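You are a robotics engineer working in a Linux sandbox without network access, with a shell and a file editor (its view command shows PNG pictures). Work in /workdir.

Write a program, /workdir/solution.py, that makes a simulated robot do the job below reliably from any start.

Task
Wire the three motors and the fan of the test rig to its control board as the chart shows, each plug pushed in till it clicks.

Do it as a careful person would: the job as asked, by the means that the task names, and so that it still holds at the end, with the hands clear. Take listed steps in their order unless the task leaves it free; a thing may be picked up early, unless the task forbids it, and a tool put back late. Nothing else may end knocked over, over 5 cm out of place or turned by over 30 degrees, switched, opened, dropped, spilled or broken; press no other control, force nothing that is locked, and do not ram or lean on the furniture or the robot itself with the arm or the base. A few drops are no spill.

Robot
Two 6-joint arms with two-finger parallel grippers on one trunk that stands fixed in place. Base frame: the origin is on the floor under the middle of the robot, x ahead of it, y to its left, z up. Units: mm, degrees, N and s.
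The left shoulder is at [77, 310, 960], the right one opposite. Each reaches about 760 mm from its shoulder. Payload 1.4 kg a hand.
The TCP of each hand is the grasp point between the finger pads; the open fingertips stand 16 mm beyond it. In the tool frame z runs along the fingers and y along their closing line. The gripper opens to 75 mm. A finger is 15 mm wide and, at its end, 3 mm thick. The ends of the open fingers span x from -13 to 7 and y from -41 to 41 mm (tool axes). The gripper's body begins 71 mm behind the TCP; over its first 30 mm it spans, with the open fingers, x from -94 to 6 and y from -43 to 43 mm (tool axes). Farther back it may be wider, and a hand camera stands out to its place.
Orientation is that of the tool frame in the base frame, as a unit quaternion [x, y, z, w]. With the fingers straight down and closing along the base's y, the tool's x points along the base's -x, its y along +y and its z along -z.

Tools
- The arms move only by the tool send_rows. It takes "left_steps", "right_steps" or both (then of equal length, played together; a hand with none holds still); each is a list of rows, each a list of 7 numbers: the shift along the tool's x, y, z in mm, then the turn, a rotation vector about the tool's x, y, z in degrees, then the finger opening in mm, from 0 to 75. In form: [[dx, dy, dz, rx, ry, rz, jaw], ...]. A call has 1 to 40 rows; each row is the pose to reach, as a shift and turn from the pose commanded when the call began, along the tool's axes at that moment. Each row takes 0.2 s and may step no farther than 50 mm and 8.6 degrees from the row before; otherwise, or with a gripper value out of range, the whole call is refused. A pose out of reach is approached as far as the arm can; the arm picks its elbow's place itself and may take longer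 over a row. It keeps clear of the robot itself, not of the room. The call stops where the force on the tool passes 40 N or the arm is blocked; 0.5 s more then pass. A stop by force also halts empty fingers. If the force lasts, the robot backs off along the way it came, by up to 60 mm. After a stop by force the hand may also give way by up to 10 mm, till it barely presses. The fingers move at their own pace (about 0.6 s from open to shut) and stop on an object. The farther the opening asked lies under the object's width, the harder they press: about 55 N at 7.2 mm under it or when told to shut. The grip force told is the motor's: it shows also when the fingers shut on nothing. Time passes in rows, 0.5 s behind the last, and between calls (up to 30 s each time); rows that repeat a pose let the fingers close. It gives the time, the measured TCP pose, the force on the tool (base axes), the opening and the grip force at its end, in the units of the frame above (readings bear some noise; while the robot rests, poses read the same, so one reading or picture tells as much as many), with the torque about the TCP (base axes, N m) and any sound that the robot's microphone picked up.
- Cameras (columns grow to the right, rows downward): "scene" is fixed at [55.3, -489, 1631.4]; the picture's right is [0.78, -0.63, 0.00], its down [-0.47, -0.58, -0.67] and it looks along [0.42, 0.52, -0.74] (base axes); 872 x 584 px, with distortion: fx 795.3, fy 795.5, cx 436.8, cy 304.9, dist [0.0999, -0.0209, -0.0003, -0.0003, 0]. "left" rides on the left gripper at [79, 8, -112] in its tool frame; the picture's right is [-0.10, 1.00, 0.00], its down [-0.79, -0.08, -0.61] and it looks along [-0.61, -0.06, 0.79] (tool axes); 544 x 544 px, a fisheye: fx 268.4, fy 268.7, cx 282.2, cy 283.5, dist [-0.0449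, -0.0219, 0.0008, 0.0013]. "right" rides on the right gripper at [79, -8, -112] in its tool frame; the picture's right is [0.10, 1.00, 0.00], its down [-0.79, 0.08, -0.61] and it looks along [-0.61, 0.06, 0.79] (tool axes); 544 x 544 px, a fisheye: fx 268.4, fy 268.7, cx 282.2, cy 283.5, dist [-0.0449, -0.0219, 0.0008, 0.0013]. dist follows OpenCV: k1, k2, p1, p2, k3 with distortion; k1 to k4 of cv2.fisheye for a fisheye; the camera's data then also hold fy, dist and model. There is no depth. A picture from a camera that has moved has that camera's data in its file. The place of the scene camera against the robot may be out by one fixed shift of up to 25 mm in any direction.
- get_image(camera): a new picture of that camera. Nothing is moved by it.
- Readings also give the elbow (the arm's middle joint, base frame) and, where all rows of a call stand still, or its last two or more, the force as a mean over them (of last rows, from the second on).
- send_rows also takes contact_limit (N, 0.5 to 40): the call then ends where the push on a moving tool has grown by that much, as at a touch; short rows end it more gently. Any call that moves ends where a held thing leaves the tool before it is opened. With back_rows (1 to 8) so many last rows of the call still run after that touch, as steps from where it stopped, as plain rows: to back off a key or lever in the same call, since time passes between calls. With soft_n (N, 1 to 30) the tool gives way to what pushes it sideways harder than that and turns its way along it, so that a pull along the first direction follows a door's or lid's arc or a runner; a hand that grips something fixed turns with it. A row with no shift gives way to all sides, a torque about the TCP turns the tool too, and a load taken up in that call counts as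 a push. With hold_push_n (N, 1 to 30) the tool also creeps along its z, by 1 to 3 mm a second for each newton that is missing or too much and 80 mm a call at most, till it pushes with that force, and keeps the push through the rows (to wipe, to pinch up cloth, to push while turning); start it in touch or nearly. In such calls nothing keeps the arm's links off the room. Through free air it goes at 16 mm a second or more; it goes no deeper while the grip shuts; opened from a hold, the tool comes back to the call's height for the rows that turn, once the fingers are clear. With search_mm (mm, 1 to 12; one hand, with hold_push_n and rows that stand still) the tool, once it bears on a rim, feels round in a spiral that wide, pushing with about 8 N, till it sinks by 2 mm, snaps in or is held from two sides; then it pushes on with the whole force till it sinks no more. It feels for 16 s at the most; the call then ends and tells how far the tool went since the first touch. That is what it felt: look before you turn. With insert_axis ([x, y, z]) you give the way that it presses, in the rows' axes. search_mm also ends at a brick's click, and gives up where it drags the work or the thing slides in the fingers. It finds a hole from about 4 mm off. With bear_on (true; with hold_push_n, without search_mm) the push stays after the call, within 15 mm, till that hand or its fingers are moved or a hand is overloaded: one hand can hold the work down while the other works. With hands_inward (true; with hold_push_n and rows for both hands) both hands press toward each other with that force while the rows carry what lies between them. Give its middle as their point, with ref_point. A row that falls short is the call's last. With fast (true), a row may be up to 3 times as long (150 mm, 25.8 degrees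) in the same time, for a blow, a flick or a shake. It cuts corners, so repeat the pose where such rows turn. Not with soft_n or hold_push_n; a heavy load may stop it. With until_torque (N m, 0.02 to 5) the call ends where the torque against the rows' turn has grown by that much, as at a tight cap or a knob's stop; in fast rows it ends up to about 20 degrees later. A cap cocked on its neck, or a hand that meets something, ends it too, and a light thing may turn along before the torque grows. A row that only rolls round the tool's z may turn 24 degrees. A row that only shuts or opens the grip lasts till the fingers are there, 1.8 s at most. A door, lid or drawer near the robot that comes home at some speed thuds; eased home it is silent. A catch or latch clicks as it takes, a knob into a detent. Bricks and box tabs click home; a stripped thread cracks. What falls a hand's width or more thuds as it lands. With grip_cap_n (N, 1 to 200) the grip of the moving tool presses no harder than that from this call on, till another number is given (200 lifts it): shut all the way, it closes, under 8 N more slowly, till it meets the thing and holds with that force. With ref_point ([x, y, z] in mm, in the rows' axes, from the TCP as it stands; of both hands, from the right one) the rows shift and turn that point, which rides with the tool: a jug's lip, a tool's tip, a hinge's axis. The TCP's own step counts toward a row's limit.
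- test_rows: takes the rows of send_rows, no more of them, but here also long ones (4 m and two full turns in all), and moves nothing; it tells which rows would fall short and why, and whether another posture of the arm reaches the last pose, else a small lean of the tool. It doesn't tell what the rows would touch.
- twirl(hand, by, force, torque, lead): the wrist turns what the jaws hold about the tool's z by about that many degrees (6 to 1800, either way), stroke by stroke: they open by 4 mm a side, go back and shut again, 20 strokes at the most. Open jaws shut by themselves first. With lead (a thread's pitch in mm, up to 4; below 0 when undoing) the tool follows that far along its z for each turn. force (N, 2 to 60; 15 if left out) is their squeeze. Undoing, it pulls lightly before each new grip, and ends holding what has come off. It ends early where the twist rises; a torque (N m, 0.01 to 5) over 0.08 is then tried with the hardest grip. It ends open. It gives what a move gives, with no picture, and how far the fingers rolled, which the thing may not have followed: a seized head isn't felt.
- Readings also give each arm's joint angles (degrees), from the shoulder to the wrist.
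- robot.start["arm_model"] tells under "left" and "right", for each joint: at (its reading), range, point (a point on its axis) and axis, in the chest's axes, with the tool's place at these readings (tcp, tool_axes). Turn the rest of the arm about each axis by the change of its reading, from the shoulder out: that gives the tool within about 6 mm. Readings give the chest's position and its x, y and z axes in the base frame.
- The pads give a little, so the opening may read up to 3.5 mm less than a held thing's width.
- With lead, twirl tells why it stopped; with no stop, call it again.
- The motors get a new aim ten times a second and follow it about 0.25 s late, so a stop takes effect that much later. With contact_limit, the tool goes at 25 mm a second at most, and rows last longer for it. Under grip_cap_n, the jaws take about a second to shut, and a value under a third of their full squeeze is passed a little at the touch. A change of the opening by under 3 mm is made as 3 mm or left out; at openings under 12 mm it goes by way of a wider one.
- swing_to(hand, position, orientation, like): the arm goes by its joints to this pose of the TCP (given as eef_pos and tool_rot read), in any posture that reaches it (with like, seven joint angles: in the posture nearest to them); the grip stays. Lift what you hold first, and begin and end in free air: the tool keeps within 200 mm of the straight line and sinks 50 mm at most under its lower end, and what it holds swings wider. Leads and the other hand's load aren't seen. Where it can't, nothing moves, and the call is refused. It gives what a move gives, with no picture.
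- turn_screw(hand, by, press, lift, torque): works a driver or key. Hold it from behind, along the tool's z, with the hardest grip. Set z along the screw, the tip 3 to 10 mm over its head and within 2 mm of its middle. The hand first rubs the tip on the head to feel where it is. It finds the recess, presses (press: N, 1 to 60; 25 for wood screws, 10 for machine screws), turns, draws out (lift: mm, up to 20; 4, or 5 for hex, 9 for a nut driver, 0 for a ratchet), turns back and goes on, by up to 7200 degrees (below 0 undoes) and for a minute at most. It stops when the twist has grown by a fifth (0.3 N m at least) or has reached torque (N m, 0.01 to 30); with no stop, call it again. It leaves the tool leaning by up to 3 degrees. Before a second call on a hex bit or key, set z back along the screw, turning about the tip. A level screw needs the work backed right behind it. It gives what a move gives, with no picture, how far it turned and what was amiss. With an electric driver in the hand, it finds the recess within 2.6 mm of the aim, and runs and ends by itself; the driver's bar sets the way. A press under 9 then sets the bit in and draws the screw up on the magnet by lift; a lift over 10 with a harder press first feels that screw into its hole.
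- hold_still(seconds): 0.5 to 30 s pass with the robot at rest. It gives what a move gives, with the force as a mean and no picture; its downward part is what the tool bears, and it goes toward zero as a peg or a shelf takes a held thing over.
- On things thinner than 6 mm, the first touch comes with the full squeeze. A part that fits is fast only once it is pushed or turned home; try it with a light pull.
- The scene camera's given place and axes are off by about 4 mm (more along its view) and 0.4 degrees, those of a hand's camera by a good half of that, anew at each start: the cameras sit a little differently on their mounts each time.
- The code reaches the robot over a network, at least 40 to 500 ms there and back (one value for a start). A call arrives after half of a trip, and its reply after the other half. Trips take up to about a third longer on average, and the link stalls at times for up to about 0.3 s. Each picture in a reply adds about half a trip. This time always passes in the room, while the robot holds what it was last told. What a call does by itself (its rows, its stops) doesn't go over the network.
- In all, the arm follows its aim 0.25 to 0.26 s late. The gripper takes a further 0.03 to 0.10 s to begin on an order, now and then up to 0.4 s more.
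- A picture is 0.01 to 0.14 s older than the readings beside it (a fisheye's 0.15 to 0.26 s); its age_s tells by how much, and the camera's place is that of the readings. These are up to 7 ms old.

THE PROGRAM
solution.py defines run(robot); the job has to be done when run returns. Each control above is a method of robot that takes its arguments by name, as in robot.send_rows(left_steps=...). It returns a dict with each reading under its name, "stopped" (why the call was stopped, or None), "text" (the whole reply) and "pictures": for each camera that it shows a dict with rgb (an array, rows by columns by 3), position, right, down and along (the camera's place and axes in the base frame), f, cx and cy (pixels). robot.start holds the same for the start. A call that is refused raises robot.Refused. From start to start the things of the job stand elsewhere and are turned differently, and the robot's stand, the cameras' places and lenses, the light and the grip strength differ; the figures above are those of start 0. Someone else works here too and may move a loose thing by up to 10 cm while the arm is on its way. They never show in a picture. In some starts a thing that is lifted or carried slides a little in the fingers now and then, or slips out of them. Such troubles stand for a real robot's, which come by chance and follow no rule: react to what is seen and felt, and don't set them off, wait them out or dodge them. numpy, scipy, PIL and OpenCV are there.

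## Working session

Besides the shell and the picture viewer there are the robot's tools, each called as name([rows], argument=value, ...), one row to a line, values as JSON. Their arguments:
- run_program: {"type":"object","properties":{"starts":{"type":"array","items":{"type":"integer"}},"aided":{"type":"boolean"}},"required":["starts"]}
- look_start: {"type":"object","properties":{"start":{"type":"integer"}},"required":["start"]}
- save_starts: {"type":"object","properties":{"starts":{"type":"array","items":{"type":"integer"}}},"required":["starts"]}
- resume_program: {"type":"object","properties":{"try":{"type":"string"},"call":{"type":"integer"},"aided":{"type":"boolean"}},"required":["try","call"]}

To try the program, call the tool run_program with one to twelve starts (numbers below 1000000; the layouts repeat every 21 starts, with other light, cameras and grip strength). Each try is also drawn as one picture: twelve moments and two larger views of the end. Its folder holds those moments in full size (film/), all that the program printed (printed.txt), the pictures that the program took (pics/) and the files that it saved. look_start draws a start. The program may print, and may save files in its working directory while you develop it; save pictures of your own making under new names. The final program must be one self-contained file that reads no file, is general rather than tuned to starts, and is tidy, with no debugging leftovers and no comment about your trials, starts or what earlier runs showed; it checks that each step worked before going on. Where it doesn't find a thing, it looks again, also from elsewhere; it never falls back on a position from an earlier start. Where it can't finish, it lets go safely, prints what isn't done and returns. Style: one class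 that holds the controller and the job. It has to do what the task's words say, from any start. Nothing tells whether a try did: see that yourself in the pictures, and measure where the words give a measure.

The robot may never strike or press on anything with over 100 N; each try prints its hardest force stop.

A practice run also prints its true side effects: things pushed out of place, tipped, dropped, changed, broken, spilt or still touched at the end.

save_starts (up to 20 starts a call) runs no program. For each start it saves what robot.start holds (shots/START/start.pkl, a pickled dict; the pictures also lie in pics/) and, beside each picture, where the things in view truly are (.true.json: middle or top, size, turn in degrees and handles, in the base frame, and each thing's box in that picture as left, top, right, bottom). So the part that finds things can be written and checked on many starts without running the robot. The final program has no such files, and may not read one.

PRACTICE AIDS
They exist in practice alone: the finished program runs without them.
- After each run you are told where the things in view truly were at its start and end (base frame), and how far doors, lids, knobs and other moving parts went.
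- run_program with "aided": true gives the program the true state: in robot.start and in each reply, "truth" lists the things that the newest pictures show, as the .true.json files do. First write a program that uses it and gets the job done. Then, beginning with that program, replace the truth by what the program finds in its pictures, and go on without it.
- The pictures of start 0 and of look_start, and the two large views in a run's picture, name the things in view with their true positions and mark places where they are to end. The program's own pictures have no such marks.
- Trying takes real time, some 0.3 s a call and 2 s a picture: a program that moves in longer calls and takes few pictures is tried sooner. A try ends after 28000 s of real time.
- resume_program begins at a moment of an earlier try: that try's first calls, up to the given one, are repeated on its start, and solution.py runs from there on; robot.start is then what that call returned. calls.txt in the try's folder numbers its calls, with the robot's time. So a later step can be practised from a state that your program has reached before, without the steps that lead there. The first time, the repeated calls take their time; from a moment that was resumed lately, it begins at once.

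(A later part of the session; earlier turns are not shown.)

```bash
cd /workdir && ls && cat core.py
```

```text
__pycache__
an1.py
an2.py
ba.py
ba0.pkl
ba1.pkl
core.py
core_v1.py
dev.py
devlib.py
dv.py
e1.py
exp.py
job.py
job_old.py
job_v1.py
kin.py
lg.py
model0.py
model1.py
mont.py
off1.py
off2.py
off3.py
off4.py
off5.py
off6.py
off7.py
ov.py
pics
runs
shots
solution.py
start0
startviews.pkl
t1.py
t2.py
t3.py
trk.py
view
"""Wires the three motors and the fan of the test rig to its control board.

The arms' readings are several degrees off, so every step is steered by the hand cameras: an edge
model of the rig gives the hand's true pose, and an edge model of the plug gives the plug's.

Frames (mm, 4x4 matrices). Rig: origin in the middle of the plate's top, x toward the sockets,
y to the left, z up. Plug: origin in the middle of its body's front face, x along its nose.
"""
import cv2
import numpy as np
from scipy.ndimage import correlate1d
from scipy.spatial.transform import Rotation

HANDS = {"left": 1, "right": -1}

# The chart: each lead with its sockets, from left to right.
CHART = {"red": ["motor X", "board X"], "green": ["motor Y", "board Y"],
         "blue": ["board Z", "motor Z"], "yellow": ["board FAN"]}

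# The rig's dimensions.
PLATE_HEIGHT = 754.0
PLATE = (143, 329, 4)  # half its depth, half its width, its thickness
FACE_X, SOCKET_Z = 83.5, 20.7
SOCKET_Y = {"motor Y": 244.9, "motor X": 149.9, "board X": 63.1, "board Y": 21.0,
            "board Z": -21.0, "board FAN": -63.0, "motor Z": -149.9}
BOARD_LETTERS = [  # strokes of X, Y, Z and FAN on the board's face: y, z to y, z
    (67.8, 46.8, 58.1, 33.6), (58.5, 46.7, 68.3, 33.4), (25.5, 46.8, 21.1, 38.9), (16.6, 46.9, 21, 39),
    (21, 39, 21, 33.2), (-15.8, 45.6, -26, 45.6), (-25.1, 45.4, -16, 34.5), (-15.5, 34.6, -26.5, 34.5),
    (-47.7, 46, -47.7, 33.8), (-47, 45.2, -55.5, 45.3), (-48, 39.6, -55, 39.5), (-60.7, 46.1, -57, 33.7),
    (-62.1, 46.1, -65.9, 33.9), (-70, 46, -70.1, 34), (-78.3, 46, -78, 34), (-70.9, 45.8, -77.7, 34.1)]
NOSE = 10.8  # how far a plug's nose stands out of its body
KEY_RISE = 1.2  # how far a flat plug's body lies above the middle of its socket
SEATED = -3.0  # where the body of a plug that has clicked in ends, from the socket's face

# How much of red, green and blue shows each material against its surroundings.
TINT = {"light": np.array([1, 1, 1]) / 3, "dark": np.array([-1, -1, -1]) / 3,
        "orange": np.array([.8, 0, -.8]), "grey": np.array([-.8, 0, .8]),
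        "red": np.array([.6, -1, .4]), "green": np.array([-.5, 1, -.5]),
        "blue": np.array([-.7, 0, .7]), "yellow": np.array([.4, .4, -.8])}
# Each plug's hue, how far that may be off, and its least saturation.
PAINT = {"red": (0, 13, .45), "green": (125, 35, .27), "blue": (217, 22, .38), "yellow": (47, 10, .5)}

JOINT_STIFFNESS = np.array([80, 80, 80, 80, 10, 10, 10.0])  # N m / rad
FINGERS_DOWN = np.diag([-1.0, 1, -1, 1])


def frame(shift=(0, 0, 0), turn=(0, 0, 0)):
    """The pose with this origin and this rotation vector (degrees)."""
    pose = np.eye(4)
    pose[:3, :3] = Rotation.from_rotvec(turn, degrees=True).as_matrix()
    pose[:3, 3] = shift
    return pose


def turn_of(pose):
    return Rotation.from_matrix(pose[:3, :3]).as_rotvec(degrees=True)


def heading(pose):
    return np.degrees(np.arctan2(pose[1, 0], pose[0, 0]))


def inverse(pose):
    return np.linalg.inv(pose)


def apply(pose, points):
    return np.asarray(points, float) @ pose[:3, :3].T + pose[:3, 3]


def unit(vectors):
    return vectors / (np.linalg.norm(vectors, axis=-1, keepdims=True) + 1e-12)


def arm_at(model, angles):
    """The tool's pose in the chest's frame at these joint angles, and its Jacobian (m, rad)."""
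    moved, axes = np.eye(4), []
    for at, point, axis, angle in zip(model["at"], np.array(model["point"]), np.array(model["axis"]), angles):
        axes.append((apply(moved, point), moved[:3, :3] @ axis))
        moved = moved @ frame(point, axis * (angle - at)) @ frame(-point)
    tool = moved @ frame(model["tcp"], Rotation.from_matrix(np.transpose(model["tool_axes"])).as_rotvec(degrees=True))
    return tool, np.array([np.r_[np.cross(axis, tool[:3, 3] - point) / 1000, axis] for point, axis in axes]).T


def project(picture, points):
    """Pixels of points that are given in the axes of a fisheye camera."""
    off = np.hypot(points[..., 0], points[..., 1]) + 1e-9
    angle = np.arctan2(off, points[..., 2])
    scale = angle * np.polyval([*picture["dist"][3::-1], 1], angle ** 2) / off
    return points[..., :2] * scale[..., None] * [picture["f"], picture["fy"]] + [picture["cx"], picture["cy"]]


def sample(image, pixels):
    """The image's values at an array of pixel places; zero outside it."""
    flat = pixels.reshape(-1, 2).astype(np.float32)
    rows = np.pad(flat, ((0, 1024 - len(flat) % 1024), (0, 0))).reshape(-1, 1024, 2)
    values = cv2.remap(image, rows, None, cv2.INTER_LINEAR).reshape(-1, *image.shape[2:])
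    return values[:len(flat)].reshape(*pixels.shape[:-1], *image.shape[2:])


def edge(start, end, out, tint, face, other=None, line=False, pitch=1.5, trim=1.2):
    """Points along one edge of a model. It shows where just one of its two faces is seen.

    The tint lies on the side opposite to `out`, or, with `line`, on the edge itself.
    """
    start, end, face = (np.array(a, float) for a in (start, end, face))
    length = np.linalg.norm(end - start)
    trim = min(trim, length / 3)
    count = max(1, round((length - 2 * trim) / pitch))
    along = (end - start) / length
    steps = trim + (length - 2 * trim) * (np.arange(count) + .5) / count
    shared = dict(along=along, out=out, tint=TINT[tint], face=face, other=-face if other is None else other,
                  line=line, flat=other is None, span=min(pitch, length))
    points = {key: np.repeat(np.array([value], float), count, 0) for key, value in shared.items()}
    return {"at": start + steps[:, None] * along, **points}


def join(models):
    return {key: np.concatenate([model[key] for model in models]) for key in models[0]}


def pick(model, chosen):
    return {key: values[chosen] for key, values in model.items()}


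def ring(corners, normal, tint, **options):
    """The rim of a flat convex patch."""
    corners = np.array(corners, float)
    return join([edge(a, b, (a + b) / 2 - corners.mean(0), tint, normal, **options)
                 for a, b in zip(corners, np.roll(corners, -1, 0))])


def prism(outline, back, front, tint, **options):
    """The edges of a body with a regular or rectangular outline (y, z) that runs along x."""
    corners = np.c_[np.zeros(len(outline)), outline]
    following = np.roll(corners, -1, 0)
    faces = unit((corners + following) / 2 - corners.mean(0))
    x = np.array([1.0, 0, 0])
    edges = []
    for a, b, face, before in zip(corners, following, faces, np.roll(faces, 1, 0)):
        edges.append(edge(a + back * x, a + front * x, face + before, tint, face, before, **options))
        for end, cap in ((back, -x), (front, x)):
            edges.append(edge(a + end * x, b + end * x, face + cap, tint, face, cap, **options))
    return join(edges)


def rectangle(a, b, half_a, half_b):
    return np.array([a, b]) + np.array([(-1, -1), (1, -1), (1, 1), (-1, 1)]) * [half_a, half_b]


def circle(a, b, radius, corners):
    angles = 2 * np.pi * (np.arange(corners) + .5) / corners
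    return np.array([a, b]) + radius * np.c_[np.cos(angles), np.sin(angles)]


def corners_of(low, high):
    return np.array(np.meshgrid(*zip(low, high)), float).reshape(3, -1).T


def rig_model():
    """The edges of the plate, the labels, the motors' socket blocks and the control board."""
    up, front = np.array([0, 0, 1.0]), np.array([-1.0, 0, 0])

    def on_face(outline):
        return np.c_[np.full(len(outline), FACE_X), outline]

    def label(y, half):
        return ring(np.c_[rectangle(70.4, y, 6.6, half), np.zeros(4)], up, "light")

    board = prism(rectangle(0, 25.2, 88.9, 24.8), FACE_X, FACE_X + 60, "dark")
    parts = [pick(board, (board["at"][:, 0] == FACE_X) & (board["at"][:, 2] < 49) | (board["at"][:, 2] < .5)),
             label(-248.4, 13.8), edge((-142, -328, 0), (-142, 329, 0), front, "grey", up, pitch=6)]
    for y in (329, -328):
        side = np.array([0, np.sign(y), 0])
        parts.append(edge((-142, y, 0), (140, y, 0), side, "grey", up, side, pitch=6))
    for name, y in SOCKET_Y.items():
        if name.startswith("motor"):
            block = prism(rectangle(y, 22.65, 18.45, 22.65), FACE_X, FACE_X + 13.1, "orange")
            parts += [pick(block, (block["at"][:, 0] == FACE_X) | (block["at"][:, 2] > 45)), label(y, 25.2),
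                      ring(on_face(rectangle(y, SOCKET_Z, 7.3, 4.4)), front, "grey")]
        else:
            outline = circle(y, SOCKET_Z, 3.7, 8) if name == "board FAN" else rectangle(y, SOCKET_Z, 6.9, 3.9)
            parts.append(ring(on_face(outline), front, "light", line=True))
    for y0, z0, y1, z1 in BOARD_LETTERS:
        parts.append(edge((FACE_X, y0, z0), (FACE_X, y1, z1), (0, z1 - z0, y0 - y1), "light", front, line=True))
    return join(parts)


def rig_blocks():
    """The boxes (low corner, high corner) that hide parts of the rig behind them."""
    motors = [y for name, y in SOCKET_Y.items() if name.startswith("motor")]
    return [((FACE_X, -88.5, .6), (FACE_X + 60, 88.5, 50))] + \
        [((FACE_X, y - 18, .2), (FACE_X + 13, y + 18, 45)) for y in motors] + \
        [((FACE_X + 15, y - 21, 0), (FACE_X + 57, y + 21, 43)) for y in motors]


def socket_at(name, depth=0.0):
    """The pose of a plug that is in line with this socket, with its body so far from the socket's face."""
    return frame((FACE_X + depth, SOCKET_Y[name], SOCKET_Z + (0 if name == "board FAN" else KEY_RISE)))


def plug_size(colour):
    """The length of a plug's body, its width and the height of its axis when it lies."""
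    return (26.3, 12.3, 7.1) if colour == "yellow" else (24.0, 16.0, 6.2)


def lying_at(colour, x, y, yaw=0.0):
    """The pose of a plug that lies at this place, on the plate or beside it."""
    ground = 0 if abs(x) < PLATE[0] and abs(y) < PLATE[1] else -PLATE[2]
    return frame((x, y, ground + plug_size(colour)[2]), (0, 0, yaw))


def grip_for(colour):
    """The hand's pose in a plug's frame that takes it by its sides. It leans, to keep clear of the sockets."""
    return frame((-20, 0, 18 - plug_size(colour)[2]), (0, -35, 0)) @ FINGERS_DOWN


def plug_model(colour):
    """The outline of a plug's body, and the upper rim of the dark sleeve in which its cable leaves it."""
    length = plug_size(colour)[0]
    section, radius = (circle(0, 0, 6.65, 24), 3.7) if colour == "yellow" else (rectangle(0, 0, 8.2, 5.3), 3.2)
    body = prism(section, -length, 0, colour, pitch=1)
    sleeve = ring(np.c_[np.full(12, -length), circle(0, 0, radius, 12)], (-1, 0, 0), colour, pitch=1, trim=.2)
    x, y, _ = body["at"].T
    return join([pick(body, (x > .1 - length) | (abs(y) > 4.2)),
                 pick(dict(sleeve, out=-sleeve["out"]), sleeve["at"][:, 2] > 0)])


def without_shade(picture):
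    """The picture with its brightness evened out, so that only the colours tell things apart."""
    image = cv2.GaussianBlur(picture["rgb"].astype(np.float32), (0, 0), .5)
    return dict(picture, rgb=110 * image / (image.mean(2, keepdims=True) + 25))


def finger_model(gap):
    """The fingers' outlines in the tool frame, as the hand's camera sees them."""
    inner = [((5, 0, 15.1), (-6, 0, 15.1)), ((-4.9, 0, 16), (-16.2, 0, 3.5)), ((-16.8, 0, 3.5), (-43.3, 0, -38))]
    outer = [((5, 2.7, 15), (6, 6.6, -12)), ((6.5, 8.3, -18), (10, 16.7, -48))]
    return join([edge(*((np.array(ends) + (0, gap / 2, 0)) * (1, side, 1)), (0, side * way, 0), "dark", (1, 0, 0))
                 for side in (1, -1) for way, edges in ((-1, inner), (1, outer)) for ends in edges])


def hand_solids(gap):
    """Convex parts that enclose the fingers and the gripper's body, in the tool frame."""
    finger = np.array([(6, 0, 16), (-6, 0, 16), (6, 3, 16), (-6, 3, 16), (-18, 0, 3), (-60, 0, -62),
                       (13, 0, -66), (11, 18, -50), (13, 20, -68), (-60, 20, -66)]) + (0, gap / 2, 0)
    return [finger, finger * (1, -1, 1), corners_of((-90, -45, -85), (10, 45, -66)),
            corners_of((-75, -30, -200), (-15, 30, -85))]


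def free_mask(picture, solids, margin):
    """One where the picture shows the scene past these convex solids (camera axes), else zero."""
    mask = np.zeros(picture["rgb"].shape[:2], np.uint8)
    cv2.circle(mask, (round(picture["cx"]), round(picture["cy"])), round(1.02 * picture["f"]), 1, -1)
    for solid in solids:
        if (solid[:, 2] > 0).all():
            cv2.fillConvexPoly(mask, cv2.convexHull(project(picture, solid).round().astype(np.int32)), 0)
    return cv2.erode(mask, np.ones((2 * margin + 1,) * 2, np.uint8)).astype(np.float32)


def in_sight(model, picture, pose, mask, blocks=()):
    """The model's points that the camera sees, with their pixels, edge directions and weights."""
    sight = inverse(pose)[:3, 3] - model["at"]
    facing, other = ((unit(sight) * model[key]).sum(1) for key in ("face", "other"))
    points = apply(pose, model["at"])
    seen = (facing * other < 0) & ((facing > .15) | (model["flat"] == 0)) & (points[:, 2] > 20)
    seen &= sample(mask, project(picture, points)) > .99
    for low, high in blocks:
        reach = (np.array([low, high])[:, None] - model["at"]) / (sight + 1e-9)
        enter, leave = reach.min(0).max(1), reach.max(0).min(1)
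        seen &= (leave < enter + .002) | (leave < .002)
    part = pick(model, seen)
    pixel, ahead, beside = (project(picture, apply(pose, part["at"] + .1 * unit(step)))
                            for step in (np.zeros(3), part["along"], part["out"]))
    tangent = unit(ahead - pixel)
    normal = tangent[:, ::-1] * (-1, 1)
    normal *= np.sign(((beside - pixel) * normal).sum(1))[:, None]
    weight = np.minimum(1, np.linalg.norm(ahead - pixel, axis=1) * 10 * part["span"] / 3)
    return dict(part, pixel=pixel, tangent=tangent, normal=normal, weight=weight)


def trace(image, part, radius):
    """Seeks each point's edge across its line. Gives the pixels found and how clear they are (0 to 1)."""
    offsets = np.arange(-radius - 2.5, radius + 2.6, .5)
    across = part["pixel"][:, None] + offsets[:, None] * part["normal"][:, None]
    colours = sum(sample(image, across + k * part["tangent"][:, None]) for k in (-1, 0, 1)) / 3
    profile = np.einsum("ndc,nc->nd", colours, part["tint"])
    x = np.arange(-5, 6) / 2
    step, ridge = -x * np.exp(-x * x / 1.62), (1 - x * x / 1.96) * np.exp(-x * x / 3.92)
    answers = [correlate1d(profile, k / k[k > 0].sum(), 1) for k in (step, ridge - ridge.mean())]
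    answer, offsets = np.where(part["line"][:, None] > 0, answers[1], answers[0])[:, 4:-4], offsets[5:-5]
    before, middle, after = answer[:, :-2], answer[:, 1:-1], answer[:, 2:]
    peaks = np.where((middle > before) & (middle >= after), middle * np.exp(-.7 * (offsets / radius) ** 2), 0)
    best = np.arange(len(peaks)), peaks.argmax(1)
    bend = np.minimum(before[best] - 2 * middle[best] + after[best], -1e-6)
    found = peaks[best] > 0
    offset = np.where(found, offsets[best[1]] + .25 * (before[best] - after[best]) / bend, 0)
    return part["pixel"] + offset[:, None] * part["normal"], found * np.clip((middle[best] - 2) / 10, 0, 1)


def fit(picture, model, place, spread, radii, mask, blocks=()):
    """Fits a model to a picture. `place` gives the model's pose in the camera's axes for six numbers,
    which are expected to lie within `spread` of zero.

    Gives these numbers, the share of the edges in sight that match, and the numbers' covariance.
    """
    image = picture["rgb"].astype(np.float32)
    prior = np.diag(1 / np.array(spread, float) ** 2)
    state, share, information = np.zeros(6), 0.0, prior
    for radius in radii:
        part = in_sight(model, picture, place(state), mask, blocks)
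        if part["weight"].sum() < 6:
            return state, 0.0, np.linalg.inv(prior)
        found, clear = trace(image, part, radius)
        scale = max(radius / 5, .45)

        def misses(x):
            return ((found - project(picture, apply(place(x), part["at"]))) * part["normal"]).sum(1)

        miss = misses(state)
        slope = np.stack([(miss - misses(state + step)) * 1e3 for step in np.eye(6) * 1e-3], 1)
        for _ in range(3):
            weight = clear * part["weight"] / (1 + (miss / scale) ** 2) / (2 * scale) ** 2
            information = slope.T @ (slope * weight[:, None]) + prior
            state = state + np.linalg.solve(information, slope.T @ (weight * miss) - prior @ state)
            miss = misses(state)
        share = np.average((clear > .1) & (abs(miss) < 1), weights=part["weight"])
    return state, share, np.linalg.inv(information)


def scores(picture, part, poses, mask, blur):
    """How well the edges in `part` would suit the picture at each of these poses."""
    image = cv2.GaussianBlur(picture["rgb"].astype(np.float32), (0, 0), blur)
    pixels = project(picture, part["at"] @ poses[:, :3, :3].transpose(0, 2, 1) + poses[:, None, :3, 3])
    step = 1.5 * blur * part["normal"]
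    contrast = np.einsum("hnc,nc->hn", sample(image, pixels - step) - sample(image, pixels + step), part["tint"])
    return (np.clip(contrast, -10, 20) * sample(mask, pixels)) @ (part["weight"] * (part["line"] == 0))
```

```bash
cd /workdir && cat job.py
```

```text
class Wiring:
    """The controller of both arms and the job that they do.

    A step that doesn't work out raises RuntimeError. The hands are then freed and that plug is begun anew.
    """

    def __init__(self, robot):
        self.robot = robot
        self.reply = robot.start
        self.model = rig_model()
        self.rig = frame((420, 0, PLATE_HEIGHT))
        self.aim = {hand: self.reading(hand) for hand in HANDS}
        self.jaw = {hand: self.gap(hand) for hand in HANDS}
        self.mount = {hand: inverse(self.aim[hand]) @ self.camera(robot.start["pictures"][hand]) for hand in HANDS}
        self.offset = {hand: np.zeros(3) for hand in HANDS}
        self.twist = {hand: np.eye(4) for hand in HANDS}
        self.sightings = {hand: [] for hand in HANDS}
        self.pressing = set()
        self.working = None  # the hand that is over the rig
        self.held = None  # the pose of the plug in that hand
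        self.taken_from = None
        self.clicked = False
        self.rig_slides = False
        self.plugged = []

    # Readings and moves

    def reading(self, hand):
        """The hand's pose in the base frame, as its motors tell it."""
        turn = Rotation.from_quat(self.reply[hand + "_tool_rot"]).as_rotvec(degrees=True)
        return frame(self.reply[hand + "_eef_pos"], turn)

    def gap(self, hand):
        return self.reply[hand + "_finger_gap"]

    def pose(self, hand):
        """The hand's true pose in the rig's frame: its reading, put right by the last look."""
        return frame(self.offset[hand]) @ inverse(self.rig) @ self.reading(hand) @ self.twist[hand]

    def as_read(self, hand, pose):
        """What the motors would tell at this true pose in the rig's frame."""
        return self.rig @ frame(-self.offset[hand]) @ pose @ inverse(self.twist[hand])

    def follow(self, hand, path):
        """Commands these poses in the base frame, a row for each. Tells whether nothing stopped the hand."""
        ways = [inverse(self.aim[hand]) @ pose for pose in path]
        rows = [[*map(float, way[:3, 3]), *map(float, turn_of(way)), float(self.jaw[hand])] for way in ways]
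        self.reply = self.robot.send_rows(**{hand + "_steps": rows})
        self.aim[hand] = path[-1]
        if self.reply["stopped"]:
            self.aim = {name: self.reading(name) for name in HANDS}
        self.clicked |= any(sound in str(self.reply.get("heard")) for sound in ("snap", "click"))
        return not self.reply["stopped"]

    def glide(self, hand, goal, pace=30, rest=1):
        """Takes the command straight to a pose in the base frame, at `pace` mm a row, and rests there."""
        start = self.aim[hand]
        way = inverse(start) @ goal
        count = int(np.ceil(max(np.linalg.norm(way[:3, 3]) / pace, np.linalg.norm(turn_of(way)) / 6, 1e-6)))
        parts = np.linspace(0, 1, min(count, 40 - rest) + 1)[1:]
        self.follow(hand, [start @ frame(part * way[:3, 3], part * turn_of(way)) for part in parts] + [goal] * rest)

    def send(self, hand, goal, **options):
        """Moves the hand to a pose in the base frame. The way counts from where it has really got to."""
        self.aim[hand] = self.reading(hand)
        self.glide(hand, goal, **options)

    def move(self, hand, goal, **options):
        """Moves the hand to a true pose in the rig's frame."""
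        self.send(hand, self.as_read(hand, goal), **options)

    def shift(self, hand, way, **options):
        self.move(hand, frame(way) @ self.pose(hand), **options)

    def set_jaw(self, hand, opening):
        self.jaw[hand] = opening
        self.glide(hand, self.aim[hand], rest=2)

    def spring(self, hand, point, axes):
        """A function that gives the command at which the soft joints press with a force, from where the hand is.

        The force acts at this point of the tool and is told in these axes (tool frame).
        """
        model, angles = self.robot.start["arm_model"][hand], np.array(self.reply[hand + "_joint angles"])
        tool, jacobian = arm_at(model, angles)
        chest = self.aim[hand] @ inverse(tool)
        self.pressing.add(hand)

        def command(force):
            force = axes[:3, :3] @ force
            torques = jacobian.T @ np.r_[tool[:3, :3] @ force, tool[:3, :3] @ np.cross(point, force) / 1000]
            return chest @ arm_at(model, angles + np.degrees(torques / JOINT_STIFFNESS))[0]
        return command

    def relax(self, hand):
        """Takes the command of a hand that presses back to where the hand is."""
        if hand in self.pressing:
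            self.pressing.remove(hand)
            for _ in range(2):
                self.glide(hand, self.reading(hand), pace=12, rest=0)

    def rise(self, hand, height):
        """Takes the hand up to this height over the plate, if it is lower."""
        if self.pose(hand)[2, 3] < height - 10:
            self.shift(hand, (0, 0, height - self.pose(hand)[2, 3]), rest=0)

    def park(self, hand):
        self.rise(hand, 130)
        self.jaw[hand] = 75
        self.send(hand, frame((300, HANDS[hand] * 280, 960), (0, -10, 0)) @ FINGERS_DOWN)

    def choose_hand(self, y):
        """The hand for work at this place along the rig. The other one gets out of its way."""
        side = apply(self.rig, (60, y, 0))[1]
        hand = self.working if self.working and abs(side) < 15 else "left" if side > 0 else "right"
        if self.working not in (None, hand):
            self.park(self.working)
        self.working = hand
        return hand

    # Seeing the rig

    @staticmethod
    def camera(picture):
        axes = np.array([picture["right"], picture["down"], picture["along"]], float).T
        return frame(picture["position"], Rotation.from_matrix(axes).as_rotvec(degrees=True))

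    def picture(self, hand):
        return self.robot.get_image(camera=hand)["pictures"][hand]

    def calibrate(self, hand, picture):
        """Finds by the fingers' outlines where the camera sits on the hand. Tells whether it did."""
        mount = self.mount[hand]
        state, share, _ = fit(picture, finger_model(self.gap(hand)), lambda x: inverse(mount @ frame(x[:3], x[3:])),
                              (1.5, 1.5, 2.5, .15, .15, .15), (10, 6, 4, 2, 2), free_mask(picture, [], 2))
        self.note('calib', hand, state, round(share, 2))  #DEV
        if share > .5:
            self.mount[hand] = mount @ frame(state[:3], state[3:])
        return share > .5

    def hand_parts(self, hand):
        """The convex parts of both hands and of the held plug, in the axes of this hand's camera."""
        to_camera = inverse(self.pose(hand) @ self.mount[hand])
        parts = [apply(to_camera @ self.pose(name), solid) for name in HANDS for solid in hand_solids(self.gap(name))]
        if self.held is not None:
            plug = to_camera @ self.pose(self.working) @ self.held
            parts.append(apply(plug, corners_of((-32, -9, -7), (NOSE, 9, 7))))
        return parts

    def seated_boxes(self):
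        return [apply(socket_at(name), [(-32, -10, -8), (1, 10, 8)]) for name in self.plugged]

    def match_rig(self, hand, picture, mask, guess, spread, radii):
        """Fits the hand's true pose from a guess. Gives the pose and the share of edges that match."""
        state, share, _ = fit(picture, self.model, lambda x: inverse(guess @ frame(x[:3], x[3:]) @ self.mount[hand]),
                              np.repeat(spread, 3), radii, mask, rig_blocks() + self.seated_boxes())
        return guess @ frame(state[:3], state[3:]), share

    def turned_to_rig(self, hand, picture, mask, guess):
        """The guess, with the camera turned so that the rig's edges suit the picture best."""
        seen = inverse(guess @ self.mount[hand])
        part = pick(in_sight(self.model, picture, seen, mask, rig_blocks()), slice(None, None, 3))
        turns = np.mgrid[-9:10, -9:10, -6:7:2].reshape(3, -1).T
        poses = np.tile(np.eye(4), (len(turns), 1, 1))
        poses[:, :3, :3] = Rotation.from_rotvec(turns, degrees=True).as_matrix()
        poses = poses @ seen
        return inverse(self.mount[hand] @ poses[scores(picture, part, poses, mask, 2).argmax()])

    def shifted_to_rig(self, hand, picture, mask):
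        """Guesses of the hand's pose for the likeliest places of the rig on the table."""
        guesses = []
        shifts = np.mgrid[-200:201:10, -400:401:10, 0:1].reshape(3, -1).T
        for yaw in range(-24, 25, 6):
            rig = frame((420, self.reading(hand)[1, 3] / 2, PLATE_HEIGHT), (0, 0, yaw))
            seen = inverse(self.reading(hand) @ self.mount[hand]) @ rig
            part = pick(in_sight(self.model, picture, seen, np.ones_like(mask)), slice(None, None, 4))
            poses = np.tile(seen, (len(shifts), 1, 1))
            poses[:, :3, 3] += shifts @ seen[:3, :3].T
            score = scores(picture, part, poses, mask, 4)
            guesses.append((score.max(), inverse(self.mount[hand] @ poses[score.argmax()])))
        return [guess for _, guess in sorted(guesses, key=lambda pair: -pair[0])[:3]]

    def look(self, hand, picture=None):
        """Takes a picture and finds the hand's true pose in it. Gives the view."""
        picture = picture or self.picture(hand)
        mask = free_mask(picture, self.hand_parts(hand), 4)
        guess, known = self.pose(hand), any(self.sightings.values())
        pose, share = guess, 0
        if self.sightings[hand]:
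            pose, share = self.match_rig(hand, picture, mask, guess, (4, 2), (8, 5, 3, 2, 2))
        for wide in ([False] if known else []) + [True]:
            if share < .7:
                for start in self.shifted_to_rig(hand, picture, mask) if wide else [guess]:
                    start = self.turned_to_rig(hand, picture, mask, start)
                    trial = self.match_rig(hand, picture, mask, start, (25, 6), (12, 12, 8, 8, 5, 3, 2, 2))
                    pose, share = max((pose, share), trial, key=lambda pair: pair[1])
        self.share = share  #DEV
        if share < .55:
            raise RuntimeError("the rig isn't in sight")
        self.note_sighting(hand, pose)
        return dict(picture=picture, colours=without_shade(picture), seen=inverse(pose @ self.mount[hand]),
                    mask=free_mask(picture, self.hand_parts(hand), 2))

    def note_sighting(self, hand, pose):
        """Renews the rig's place in the base frame and what the hand's readings are off by."""
        reading = self.reading(hand)
        if self.sightings[hand] and np.linalg.norm((pose - self.pose(hand))[:3, 3]) > 25:
            self.sightings = {name: [] for name in HANDS}
        self.sightings[hand].append((reading, pose))
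        pairs = [pair for pairs in self.sightings.values() for pair in pairs]
        read, true = (np.array([complex(*pair[k][:2, 3]) for pair in pairs]) for k in (0, 1))
        by_axes = np.mean([np.exp(1j * np.radians(heading(a @ inverse(b)))) for a, b in pairs])
        turn = np.mean((read - read.mean()) * (true - true.mean()).conj()) + 20 ** 2 * by_axes
        middle = read.mean() - true.mean() * turn / abs(turn)
        self.rig = frame((middle.real, middle.imag, PLATE_HEIGHT), (0, 0, np.angle(turn, deg=True)))
        for name in HANDS:
            if self.sightings[name]:
                reading, pose = self.sightings[name][-1]
                reading = inverse(self.rig) @ reading
                self.offset[name] = (pose - reading)[:3, 3]
                self.twist[name] = frame(turn=turn_of(inverse(reading) @ pose))

    # Seeing the plugs

    def from_above(self, view, height):
        """A 1 mm grid over the plate and round it: its points, their pixels and which of them the view shows.

        Also gives the picture's hue, saturation and brightness, measured against the plate's colour.
        """
        grid = np.mgrid[-230:78, -450:451, 0:1].squeeze().transpose(1, 2, 0) + (0, 0, height)
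        points = apply(view["seen"], grid)
        pixels = project(view["picture"], points)
        seated = [apply(view["seen"], corners_of(*box)) for box in self.seated_boxes()]
        shown = (sample(view["mask"] * free_mask(view["picture"], seated, 2), pixels) > .5) & (points[..., 2] > 0)
        plate = shown & (abs(grid[..., 1]) < 320) & (grid[..., 0] > -135)
        image = view["picture"]["rgb"].astype(np.float32)
        grey = np.median(sample(image, pixels[plate]) if plate.any() else image.reshape(-1, 3), 0)
        return grid, pixels, shown, cv2.split(cv2.cvtColor(image / np.maximum(grey, 1), cv2.COLOR_RGB2HSV))

    def lying_plugs(self, view, colour):
        """The poses of this colour's loose plugs in a view, in the rig's frame, from left to right."""
        grid, pixels, shown, (hue, fullness, value) = self.from_above(view, plug_size(colour)[2])
        middle, width, least = PAINT[colour]
        paint = np.float32((abs((hue - middle + 180) % 360 - 180) < width) & (fullness > least) & (value > .2))
        bodies = cv2.morphologyEx((shown & (sample(paint, pixels) > .5)).astype(np.uint8), cv2.MORPH_OPEN,
                                  cv2.getStructuringElement(cv2.MORPH_ELLIPSE, (11, 11)))
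        _, _, stats, centres = cv2.connectedComponentsWithStats(bodies)
        plugs = []
        for (column, row), area in zip(centres[1:], stats[1:, cv2.CC_STAT_AREA]):
            if area > 150:
                guess = self.rough_plug(view, colour, grid[round(row), round(column)], paint, value)
                plug, share = self.match_plug(view, colour, guess)
                self.note('blob', colour, area, six(plug)[[0, 1, 5]], round(share, 2))  #DEV
                if share > .6:
                    plugs.append(plug)
        return sorted(plugs, key=lambda plug: -plug[1, 3])

    @staticmethod
    def rough_plug(view, colour, middle, paint, value):
        """The pose near this middle where body, light nose, dark sleeve and cable suit the picture best."""
        length = plug_size(colour)[0]
        poses = np.array([lying_at(colour, middle[0] + x, middle[1] + y, yaw) @ frame((length / 2, 0, 0))
                          for x in range(-6, 7, 2) for y in range(-4, 5, 2) for yaw in range(0, 360, 8)])
        to_camera = view["seen"] @ poses

        def mean_of(image, xs, ys, zs):
            points = np.array(np.meshgrid(xs, ys, zs)).reshape(3, -1).T
            points = points @ to_camera[:, :3, :3].transpose(0, 2, 1) + to_camera[:, None, :3, 3]
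            return sample(image, project(view["picture"], points)).mean(1)

        dark, light = (1 - paint) * np.clip(2 - 3 * value, 0, 1), (1 - paint) * np.clip(5 * value - 5.1, 0, 1)
        side = 4 if colour == "yellow" else 7
        score = 2 * mean_of(paint, np.linspace(1.5 - length, -1.5, 4), (-side, side), (-3.5, 3.5))
        score += mean_of(dark, -length - np.array([3.5, 5, 6.5]), 0, 1.5)
        score += mean_of(dark if colour == "yellow" else paint, -length - np.array([11, 14, 17]), 0, 0) / 2
        if colour != "yellow":
            score += mean_of(light, (5.5, 7.5), (-4, 0, 4), 3)
        return poses[score.argmax()]

    @staticmethod
    def match_plug(view, colour, guess, spread=(3, 3, .1, .2, .2, 5), radii=(6, 4, 3, 2, 2)):
        """Fits a plug from a guess, by default one that lies. Gives its pose and the share of edges that match."""
        def moved(x):
            return guess @ frame((-12, 0, 0)) @ frame(x[:3], x[3:]) @ frame((12, 0, 0))

        state, share, _ = fit(view["colours"], plug_model(colour), lambda x: view["seen"] @ moved(x),
                              spread, radii, view["mask"])
        return moved(state), share

    def plug_in_socket(self, view, colour, socket):
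        """The pose of the plug that is in this socket, home or not. None if the view shows none."""
        fits = [self.match_plug(view, colour, socket_at(socket, depth), (3, .5, .3, .5, 1, 1), (4, 3, 2, 2))
                for depth in (SEATED, (SEATED - NOSE) / 2, -NOSE)]
        plug, share = max(fits, key=lambda pair: pair[1])
        self.note('socket', socket, round(plug[0, 3] - FACE_X, 1), round(share, 2))  #DEV
        return plug if share > .45 else None

    def check_held(self, hand, colour, view):
        """Makes sure that the plug is still in the fingers, and follows it if it has slid a little."""
        if self.gap(hand) < plug_size(colour)[1] - 3:
            self.held = None
            raise RuntimeError("the plug has slipped out of the fingers")
        view = dict(view, seen=inverse(self.mount[hand]), mask=free_mask(view["picture"], [], 2))
        stayed, share = self.match_plug(view, colour, self.held, (.3, 1, 2, .3, .2, .3))
        slides = np.array([self.held @ frame((-12, 0, z), (0, pitch, 0)) @ frame((12, 0, 0))
                           for z in range(-8, 9) for pitch in range(-24, 25, 4)])
        part = in_sight(plug_model(colour), view["picture"], view["seen"] @ self.held, view["mask"])
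        guess = slides[scores(view["colours"], part, view["seen"] @ slides, view["mask"], 1).argmax()]
        slid, slid_share = self.match_plug(view, colour, guess, (1, 1, 2, .3, 4, .3), (3, 2, 2))
        self.note('held', self.gap(hand), six(inverse(self.held) @ stayed)[:3], round(share, 2), six(inverse(self.held) @ slid)[[0, 2, 4]], round(slid_share, 2))  #DEV
        if slid_share > share + .15:
            self.note('SLID')  #DEV
            self.held, share = slid, slid_share
        elif np.linalg.norm((stayed - self.held)[:3, 3]) > .8:
            self.held = stayed
        off = grip_for(colour) @ self.held
        if share < .4 or abs(off[2, 3]) > 6 or abs(turn_of(off)[1]) > 10:
            raise RuntimeError("the plug sits askew in the fingers")

    # Taking and laying down plugs

    def survey(self, y, x=0, lean=25):
        """Looks at the rig from above this place. Gives the view."""
        hand = self.choose_hand(y)
        self.rise(hand, 70)
        self.jaw[hand] = 75
        self.move(hand, frame((x, y, 150), (0, -lean, 0)) @ FINGERS_DOWN, rest=2)
        return self.look(hand)

    def find_plug(self, colour, socket):
        """Looks over the plate, from ever more places, till it shows the plug for this socket. Gives its pose."""
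        open_sockets = [name for name in CHART[colour] if name not in self.plugged]
        middle = np.mean([SOCKET_Y[name] for name in open_sockets])
        single = None
        for x, lean in ((0, 25), (-40, 5)):
            for y in np.clip(middle + np.array([0, 120, -120]), -260, 260):
                try:
                    view = self.survey(y, x, lean)
                except RuntimeError:
                    continue
                plug = self.plug_in_socket(view, colour, socket)
                if plug is not None:
                    return plug
                plugs = self.lying_plugs(view, colour)
                if len(plugs) == len(open_sockets):
                    return plugs[open_sockets.index(socket)]
                if single is None and plugs:
                    single = min(plugs, key=lambda plug: abs(plug[1, 3] - SOCKET_Y[socket]))
            if single is not None:
                return single
        raise RuntimeError(f"no loose {colour} plug is in sight")

    def grasp(self, hand, colour, plug, grip, opening=26):
        """Comes down on a plug, looking at it on the way, and shuts the fingers on it."""
        self.rise(hand, 90)
        self.jaw[hand] = opening
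        for above in (60, 28, 12, 0, 0, 0):
            self.move(hand, frame((0, 0, above)) @ plug @ grip, pace=30 if above > 50 else 8)
            found, share = self.match_plug(self.look(hand), colour, plug)
            moved = np.linalg.norm((found - plug)[:3, 3])
            self.note('down', above, round(share, 2), 'plug', six(found)[[0, 1, 5]], 'err', six(inverse(frame((0, 0, above)) @ found) @ self.pose(hand) @ inverse(grip)))  #DEV
            if share > .6 and moved < 6:
                plug = found
            elif above > 20 or share < .3:
                raise RuntimeError("the plug is no longer where it was")
            miss = inverse(plug) @ self.pose(hand) @ inverse(grip)
            if above == 0 and (abs(miss[:3, 3]) < (3, 3, 2)).all() and np.linalg.norm(turn_of(miss)) < 4:
                break
        else:
            raise RuntimeError("the fingers don't get round the plug")
        self.set_jaw(hand, 0)
        self.held, self.taken_from = inverse(grip), plug
        self.look(hand)
        self.held[[0, 2], 3] = (inverse(self.pose(hand)) @ plug)[[0, 2], 3]
        self.note('shut', self.gap(hand), self.reply[hand + '_grip_force'], six(grip @ self.held))  #DEV
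        if abs(self.gap(hand) - plug_size(colour)[1]) > 1.5:
            self.let_go(hand)
            raise RuntimeError("the fingers didn't shut on the plug's sides")

    def let_go(self, hand):
        self.relax(hand)
        self.set_jaw(hand, 26)
        self.held = None
        self.shift(hand, (-10, 0, 50))

    def put_down(self, hand, colour, yaw=0.0):
        """Lays the held plug where it came from, or as near to that as leaves room in front of it."""
        x, y = np.clip(self.taken_from[:2, 3], (-50, -300), (30, 300))
        spot = lying_at(colour, x, y, yaw)
        held = self.held if yaw else inverse(grip_for(colour))
        for above, pace in ((30, 15), (2, 5)):
            self.move(hand, frame((0, 0, above)) @ spot @ inverse(held), pace=pace)
        self.let_go(hand)

    # Pushing plugs in

    def tip(self, hand, socket):
        """Where the held plug's tip is, from the middle of the socket's mouth."""
        return apply(inverse(socket_at(socket)) @ self.pose(hand) @ self.held, (NOSE, 0, 0))

    def carry(self, hand, colour, socket):
        """Lifts the plug over the other leads and takes it in front of the socket."""
        self.shift(hand, (0, 0, 38), rest=0)
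        self.move(hand, frame((0, -10 * HANDS[hand], 21)) @ socket_at(socket, -48) @ inverse(self.held))
        self.check_held(hand, colour, self.look(hand))

    def line_up(self, hand, colour, socket, aside):
        """Brings the plug's tip to the socket's mouth. It comes at a slant, which takes up the arm's play."""
        def wanted(away):
            return np.array([-away, aside[0] - .3 * HANDS[hand] * away, aside[1]])

        miss = np.zeros(3)
        for away in (26, 16, 8, 3):
            if away > 10:
                goal = frame(wanted(away)) @ socket_at(socket, -NOSE) @ inverse(self.held)
                self.move(hand, goal, pace=10 if away > 20 else 2)
            else:
                self.shift(hand, wanted(away) + .4 * miss - self.tip(hand, socket), pace=1.5)
            view = self.look(hand)
            if away > 5:
                self.check_held(hand, colour, view)
            miss = self.tip(hand, socket) - wanted(away)
            self.note('near', away, miss, six(self.pose(hand) @ self.held)[3:], self.reply[hand + '_contact_force'])  #DEV
            if np.linalg.norm(miss) > 12:
                raise RuntimeError("the plug doesn't get to the socket")
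        self.shift(hand, wanted(0) + .4 * miss - self.tip(hand, socket), pace=1.5, rest=0)

    def pusher(self, hand):
        return self.spring(hand, apply(self.held, (NOSE, 0, 0)), self.held)

    def enter(self, hand, colour, socket):
        """Eases the tip into the socket with a growing push that circles a little. Tells whether it went in."""
        command = self.pusher(hand)
        self.clicked = False
        forces = np.interp(range(1, 19), (0, 6, 12, 18), (0, 4, 6, 11))
        circling = [min(2.5, force / 2) * np.exp(1j * np.pi * k / 3) for k, force in enumerate(forces, 1)]
        self.follow(hand, [command((force, side.real, side.imag - force / 5)) for force, side in zip(forces, circling)]
                    + [command((11, 0, -3))])
        self.look(hand)
        tip = self.tip(hand, socket)
        self.note('enter', tip, six(self.pose(hand) @ self.held)[3:], self.reply[hand + '_contact_force'])  #DEV
        return command if self.clicked or tip[0] > 1.2 and np.hypot(*tip[1:]) < 3.5 else None

    def press_home(self, hand, socket, command, braced):
        """Pushes ever harder till the plug clicks. Tells whether it did.

        The rig stands loose, so the push also bears down on it, the more the harder it gets.
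        """
        holds = 30 if braced else 16 - abs(SOCKET_Y[socket]) / 50
        start = self.reading(hand)[:3, 3]
        for force in range(14, 35, 2):
            if self.clicked:
                break
            path = [command((push, 0, -max(push / 4, (push - holds) * 1.45, (push - 20) * 1.9)))
                    for push in (force - 1, force, force, force)]
            going = self.follow(hand, path)
            advance = np.linalg.norm(self.reading(hand)[:3, 3] - start)
            self.note('push', force, round(advance, 1), self.reply.get(hand + '_mean force'), self.clicked)  #DEV
            if advance > 2.5 + force / 4 and not self.clicked:
                self.rig_slides = True
                break
            if not going or np.linalg.norm(self.reply[hand + "_contact_force"]) > 35:
                break
        self.relax(hand)
        self.note('RESULT', socket, hand, 'braced' * braced, force - 2 * self.clicked, self.clicked)  #DEV
        return self.clicked

    def brace(self, hand, y):
        """Holds the rig down with this hand's fingertips, on a bare spot beside this place."""
        shoulder = apply(inverse(self.rig), (60, HANDS[hand] * 300, 0))

        def over(spot, height):
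            turn = np.degrees(np.arctan2(*(spot - shoulder)[1::-1]))
            return frame((*spot[:2], height), (0, 0, turn)) @ frame(turn=(0, -25, 0)) @ FINGERS_DOWN @ frame(-FINGERTIP)

        def best(points, usable):
            beside = HANDS[hand] * (points[..., 1] - y)
            usable = usable & (beside > 150) & (np.linalg.norm((points - shoulder)[..., :2], axis=-1) < 530)
            usable &= (abs(points[..., 1]) < 315) & (abs(points[..., 0] + 40) < 75) & (apply(self.rig, points)[..., 0] > 300)
            if not usable.any():
                raise RuntimeError("there is no room to hold the rig")
            return points[usable][(beside + abs(points[..., 0] + 50) / 4)[usable].argmin()]

        self.jaw[hand] = 0
        self.move(hand, over(best(np.mgrid[-110:40:10, -310:311:10, 0:1].reshape(3, -1).T, True), 110))
        view = self.look(hand)
        grid, pixels, shown, (_, fullness, value) = self.from_above(view, 0)
        bare = shown & (sample(fullness, pixels) < .2) & (sample(value, pixels) > .5)
        spot = best(grid, cv2.distanceTransform(bare.astype(np.uint8), cv2.DIST_L2, 3) > 14)
        self.move(hand, over(spot, 20))
        self.look(hand)
        self.note('brace', spot, six(self.pose(hand) @ inverse(over(spot, 0)) @ frame(spot)))  #DEV
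        if np.linalg.norm((self.pose(hand) - over(spot, 20))[:3, 3]) > 12:
            raise RuntimeError("the second hand doesn't get to the rig")
        self.move(hand, over(spot, -2), pace=5)
        command = self.spring(hand, FINGERTIP, inverse(self.pose(hand)))
        self.follow(hand, [command(part * np.array([-6, 0, -28])) for part in np.linspace(0, 1, 9)])
        self.note('braced', self.reply[hand + '_contact_force'])  #DEV

    def insert(self, hand, colour, socket, in_mouth):
        """Gets the held plug into its socket till it clicks, if need be with the other hand holding the rig."""
        for aside in ((0, 0), (0, 2), (0, -2), (2, 0), (-2, 0)):
            if not in_mouth:
                self.line_up(hand, colour, socket, aside)
            command = self.enter(hand, colour, socket)
            if command:
                break
            self.note('MISS', self.tip(hand, socket))  #DEV
            self.relax(hand)
            in_mouth = False
        else:
            raise RuntimeError("the plug doesn't go into the socket")
        if self.press_home(hand, socket, command, False):
            return
        self.look(hand)
        if self.tip(hand, socket)[0] < 2:
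            raise RuntimeError("the plug doesn't go into the socket")
        other = next(name for name in HANDS if name != hand)
        try:
            self.brace(other, SOCKET_Y[socket])
            if self.enter(hand, colour, socket):
                pass
        finally:
            self.relax(other)
            self.park(other)
```

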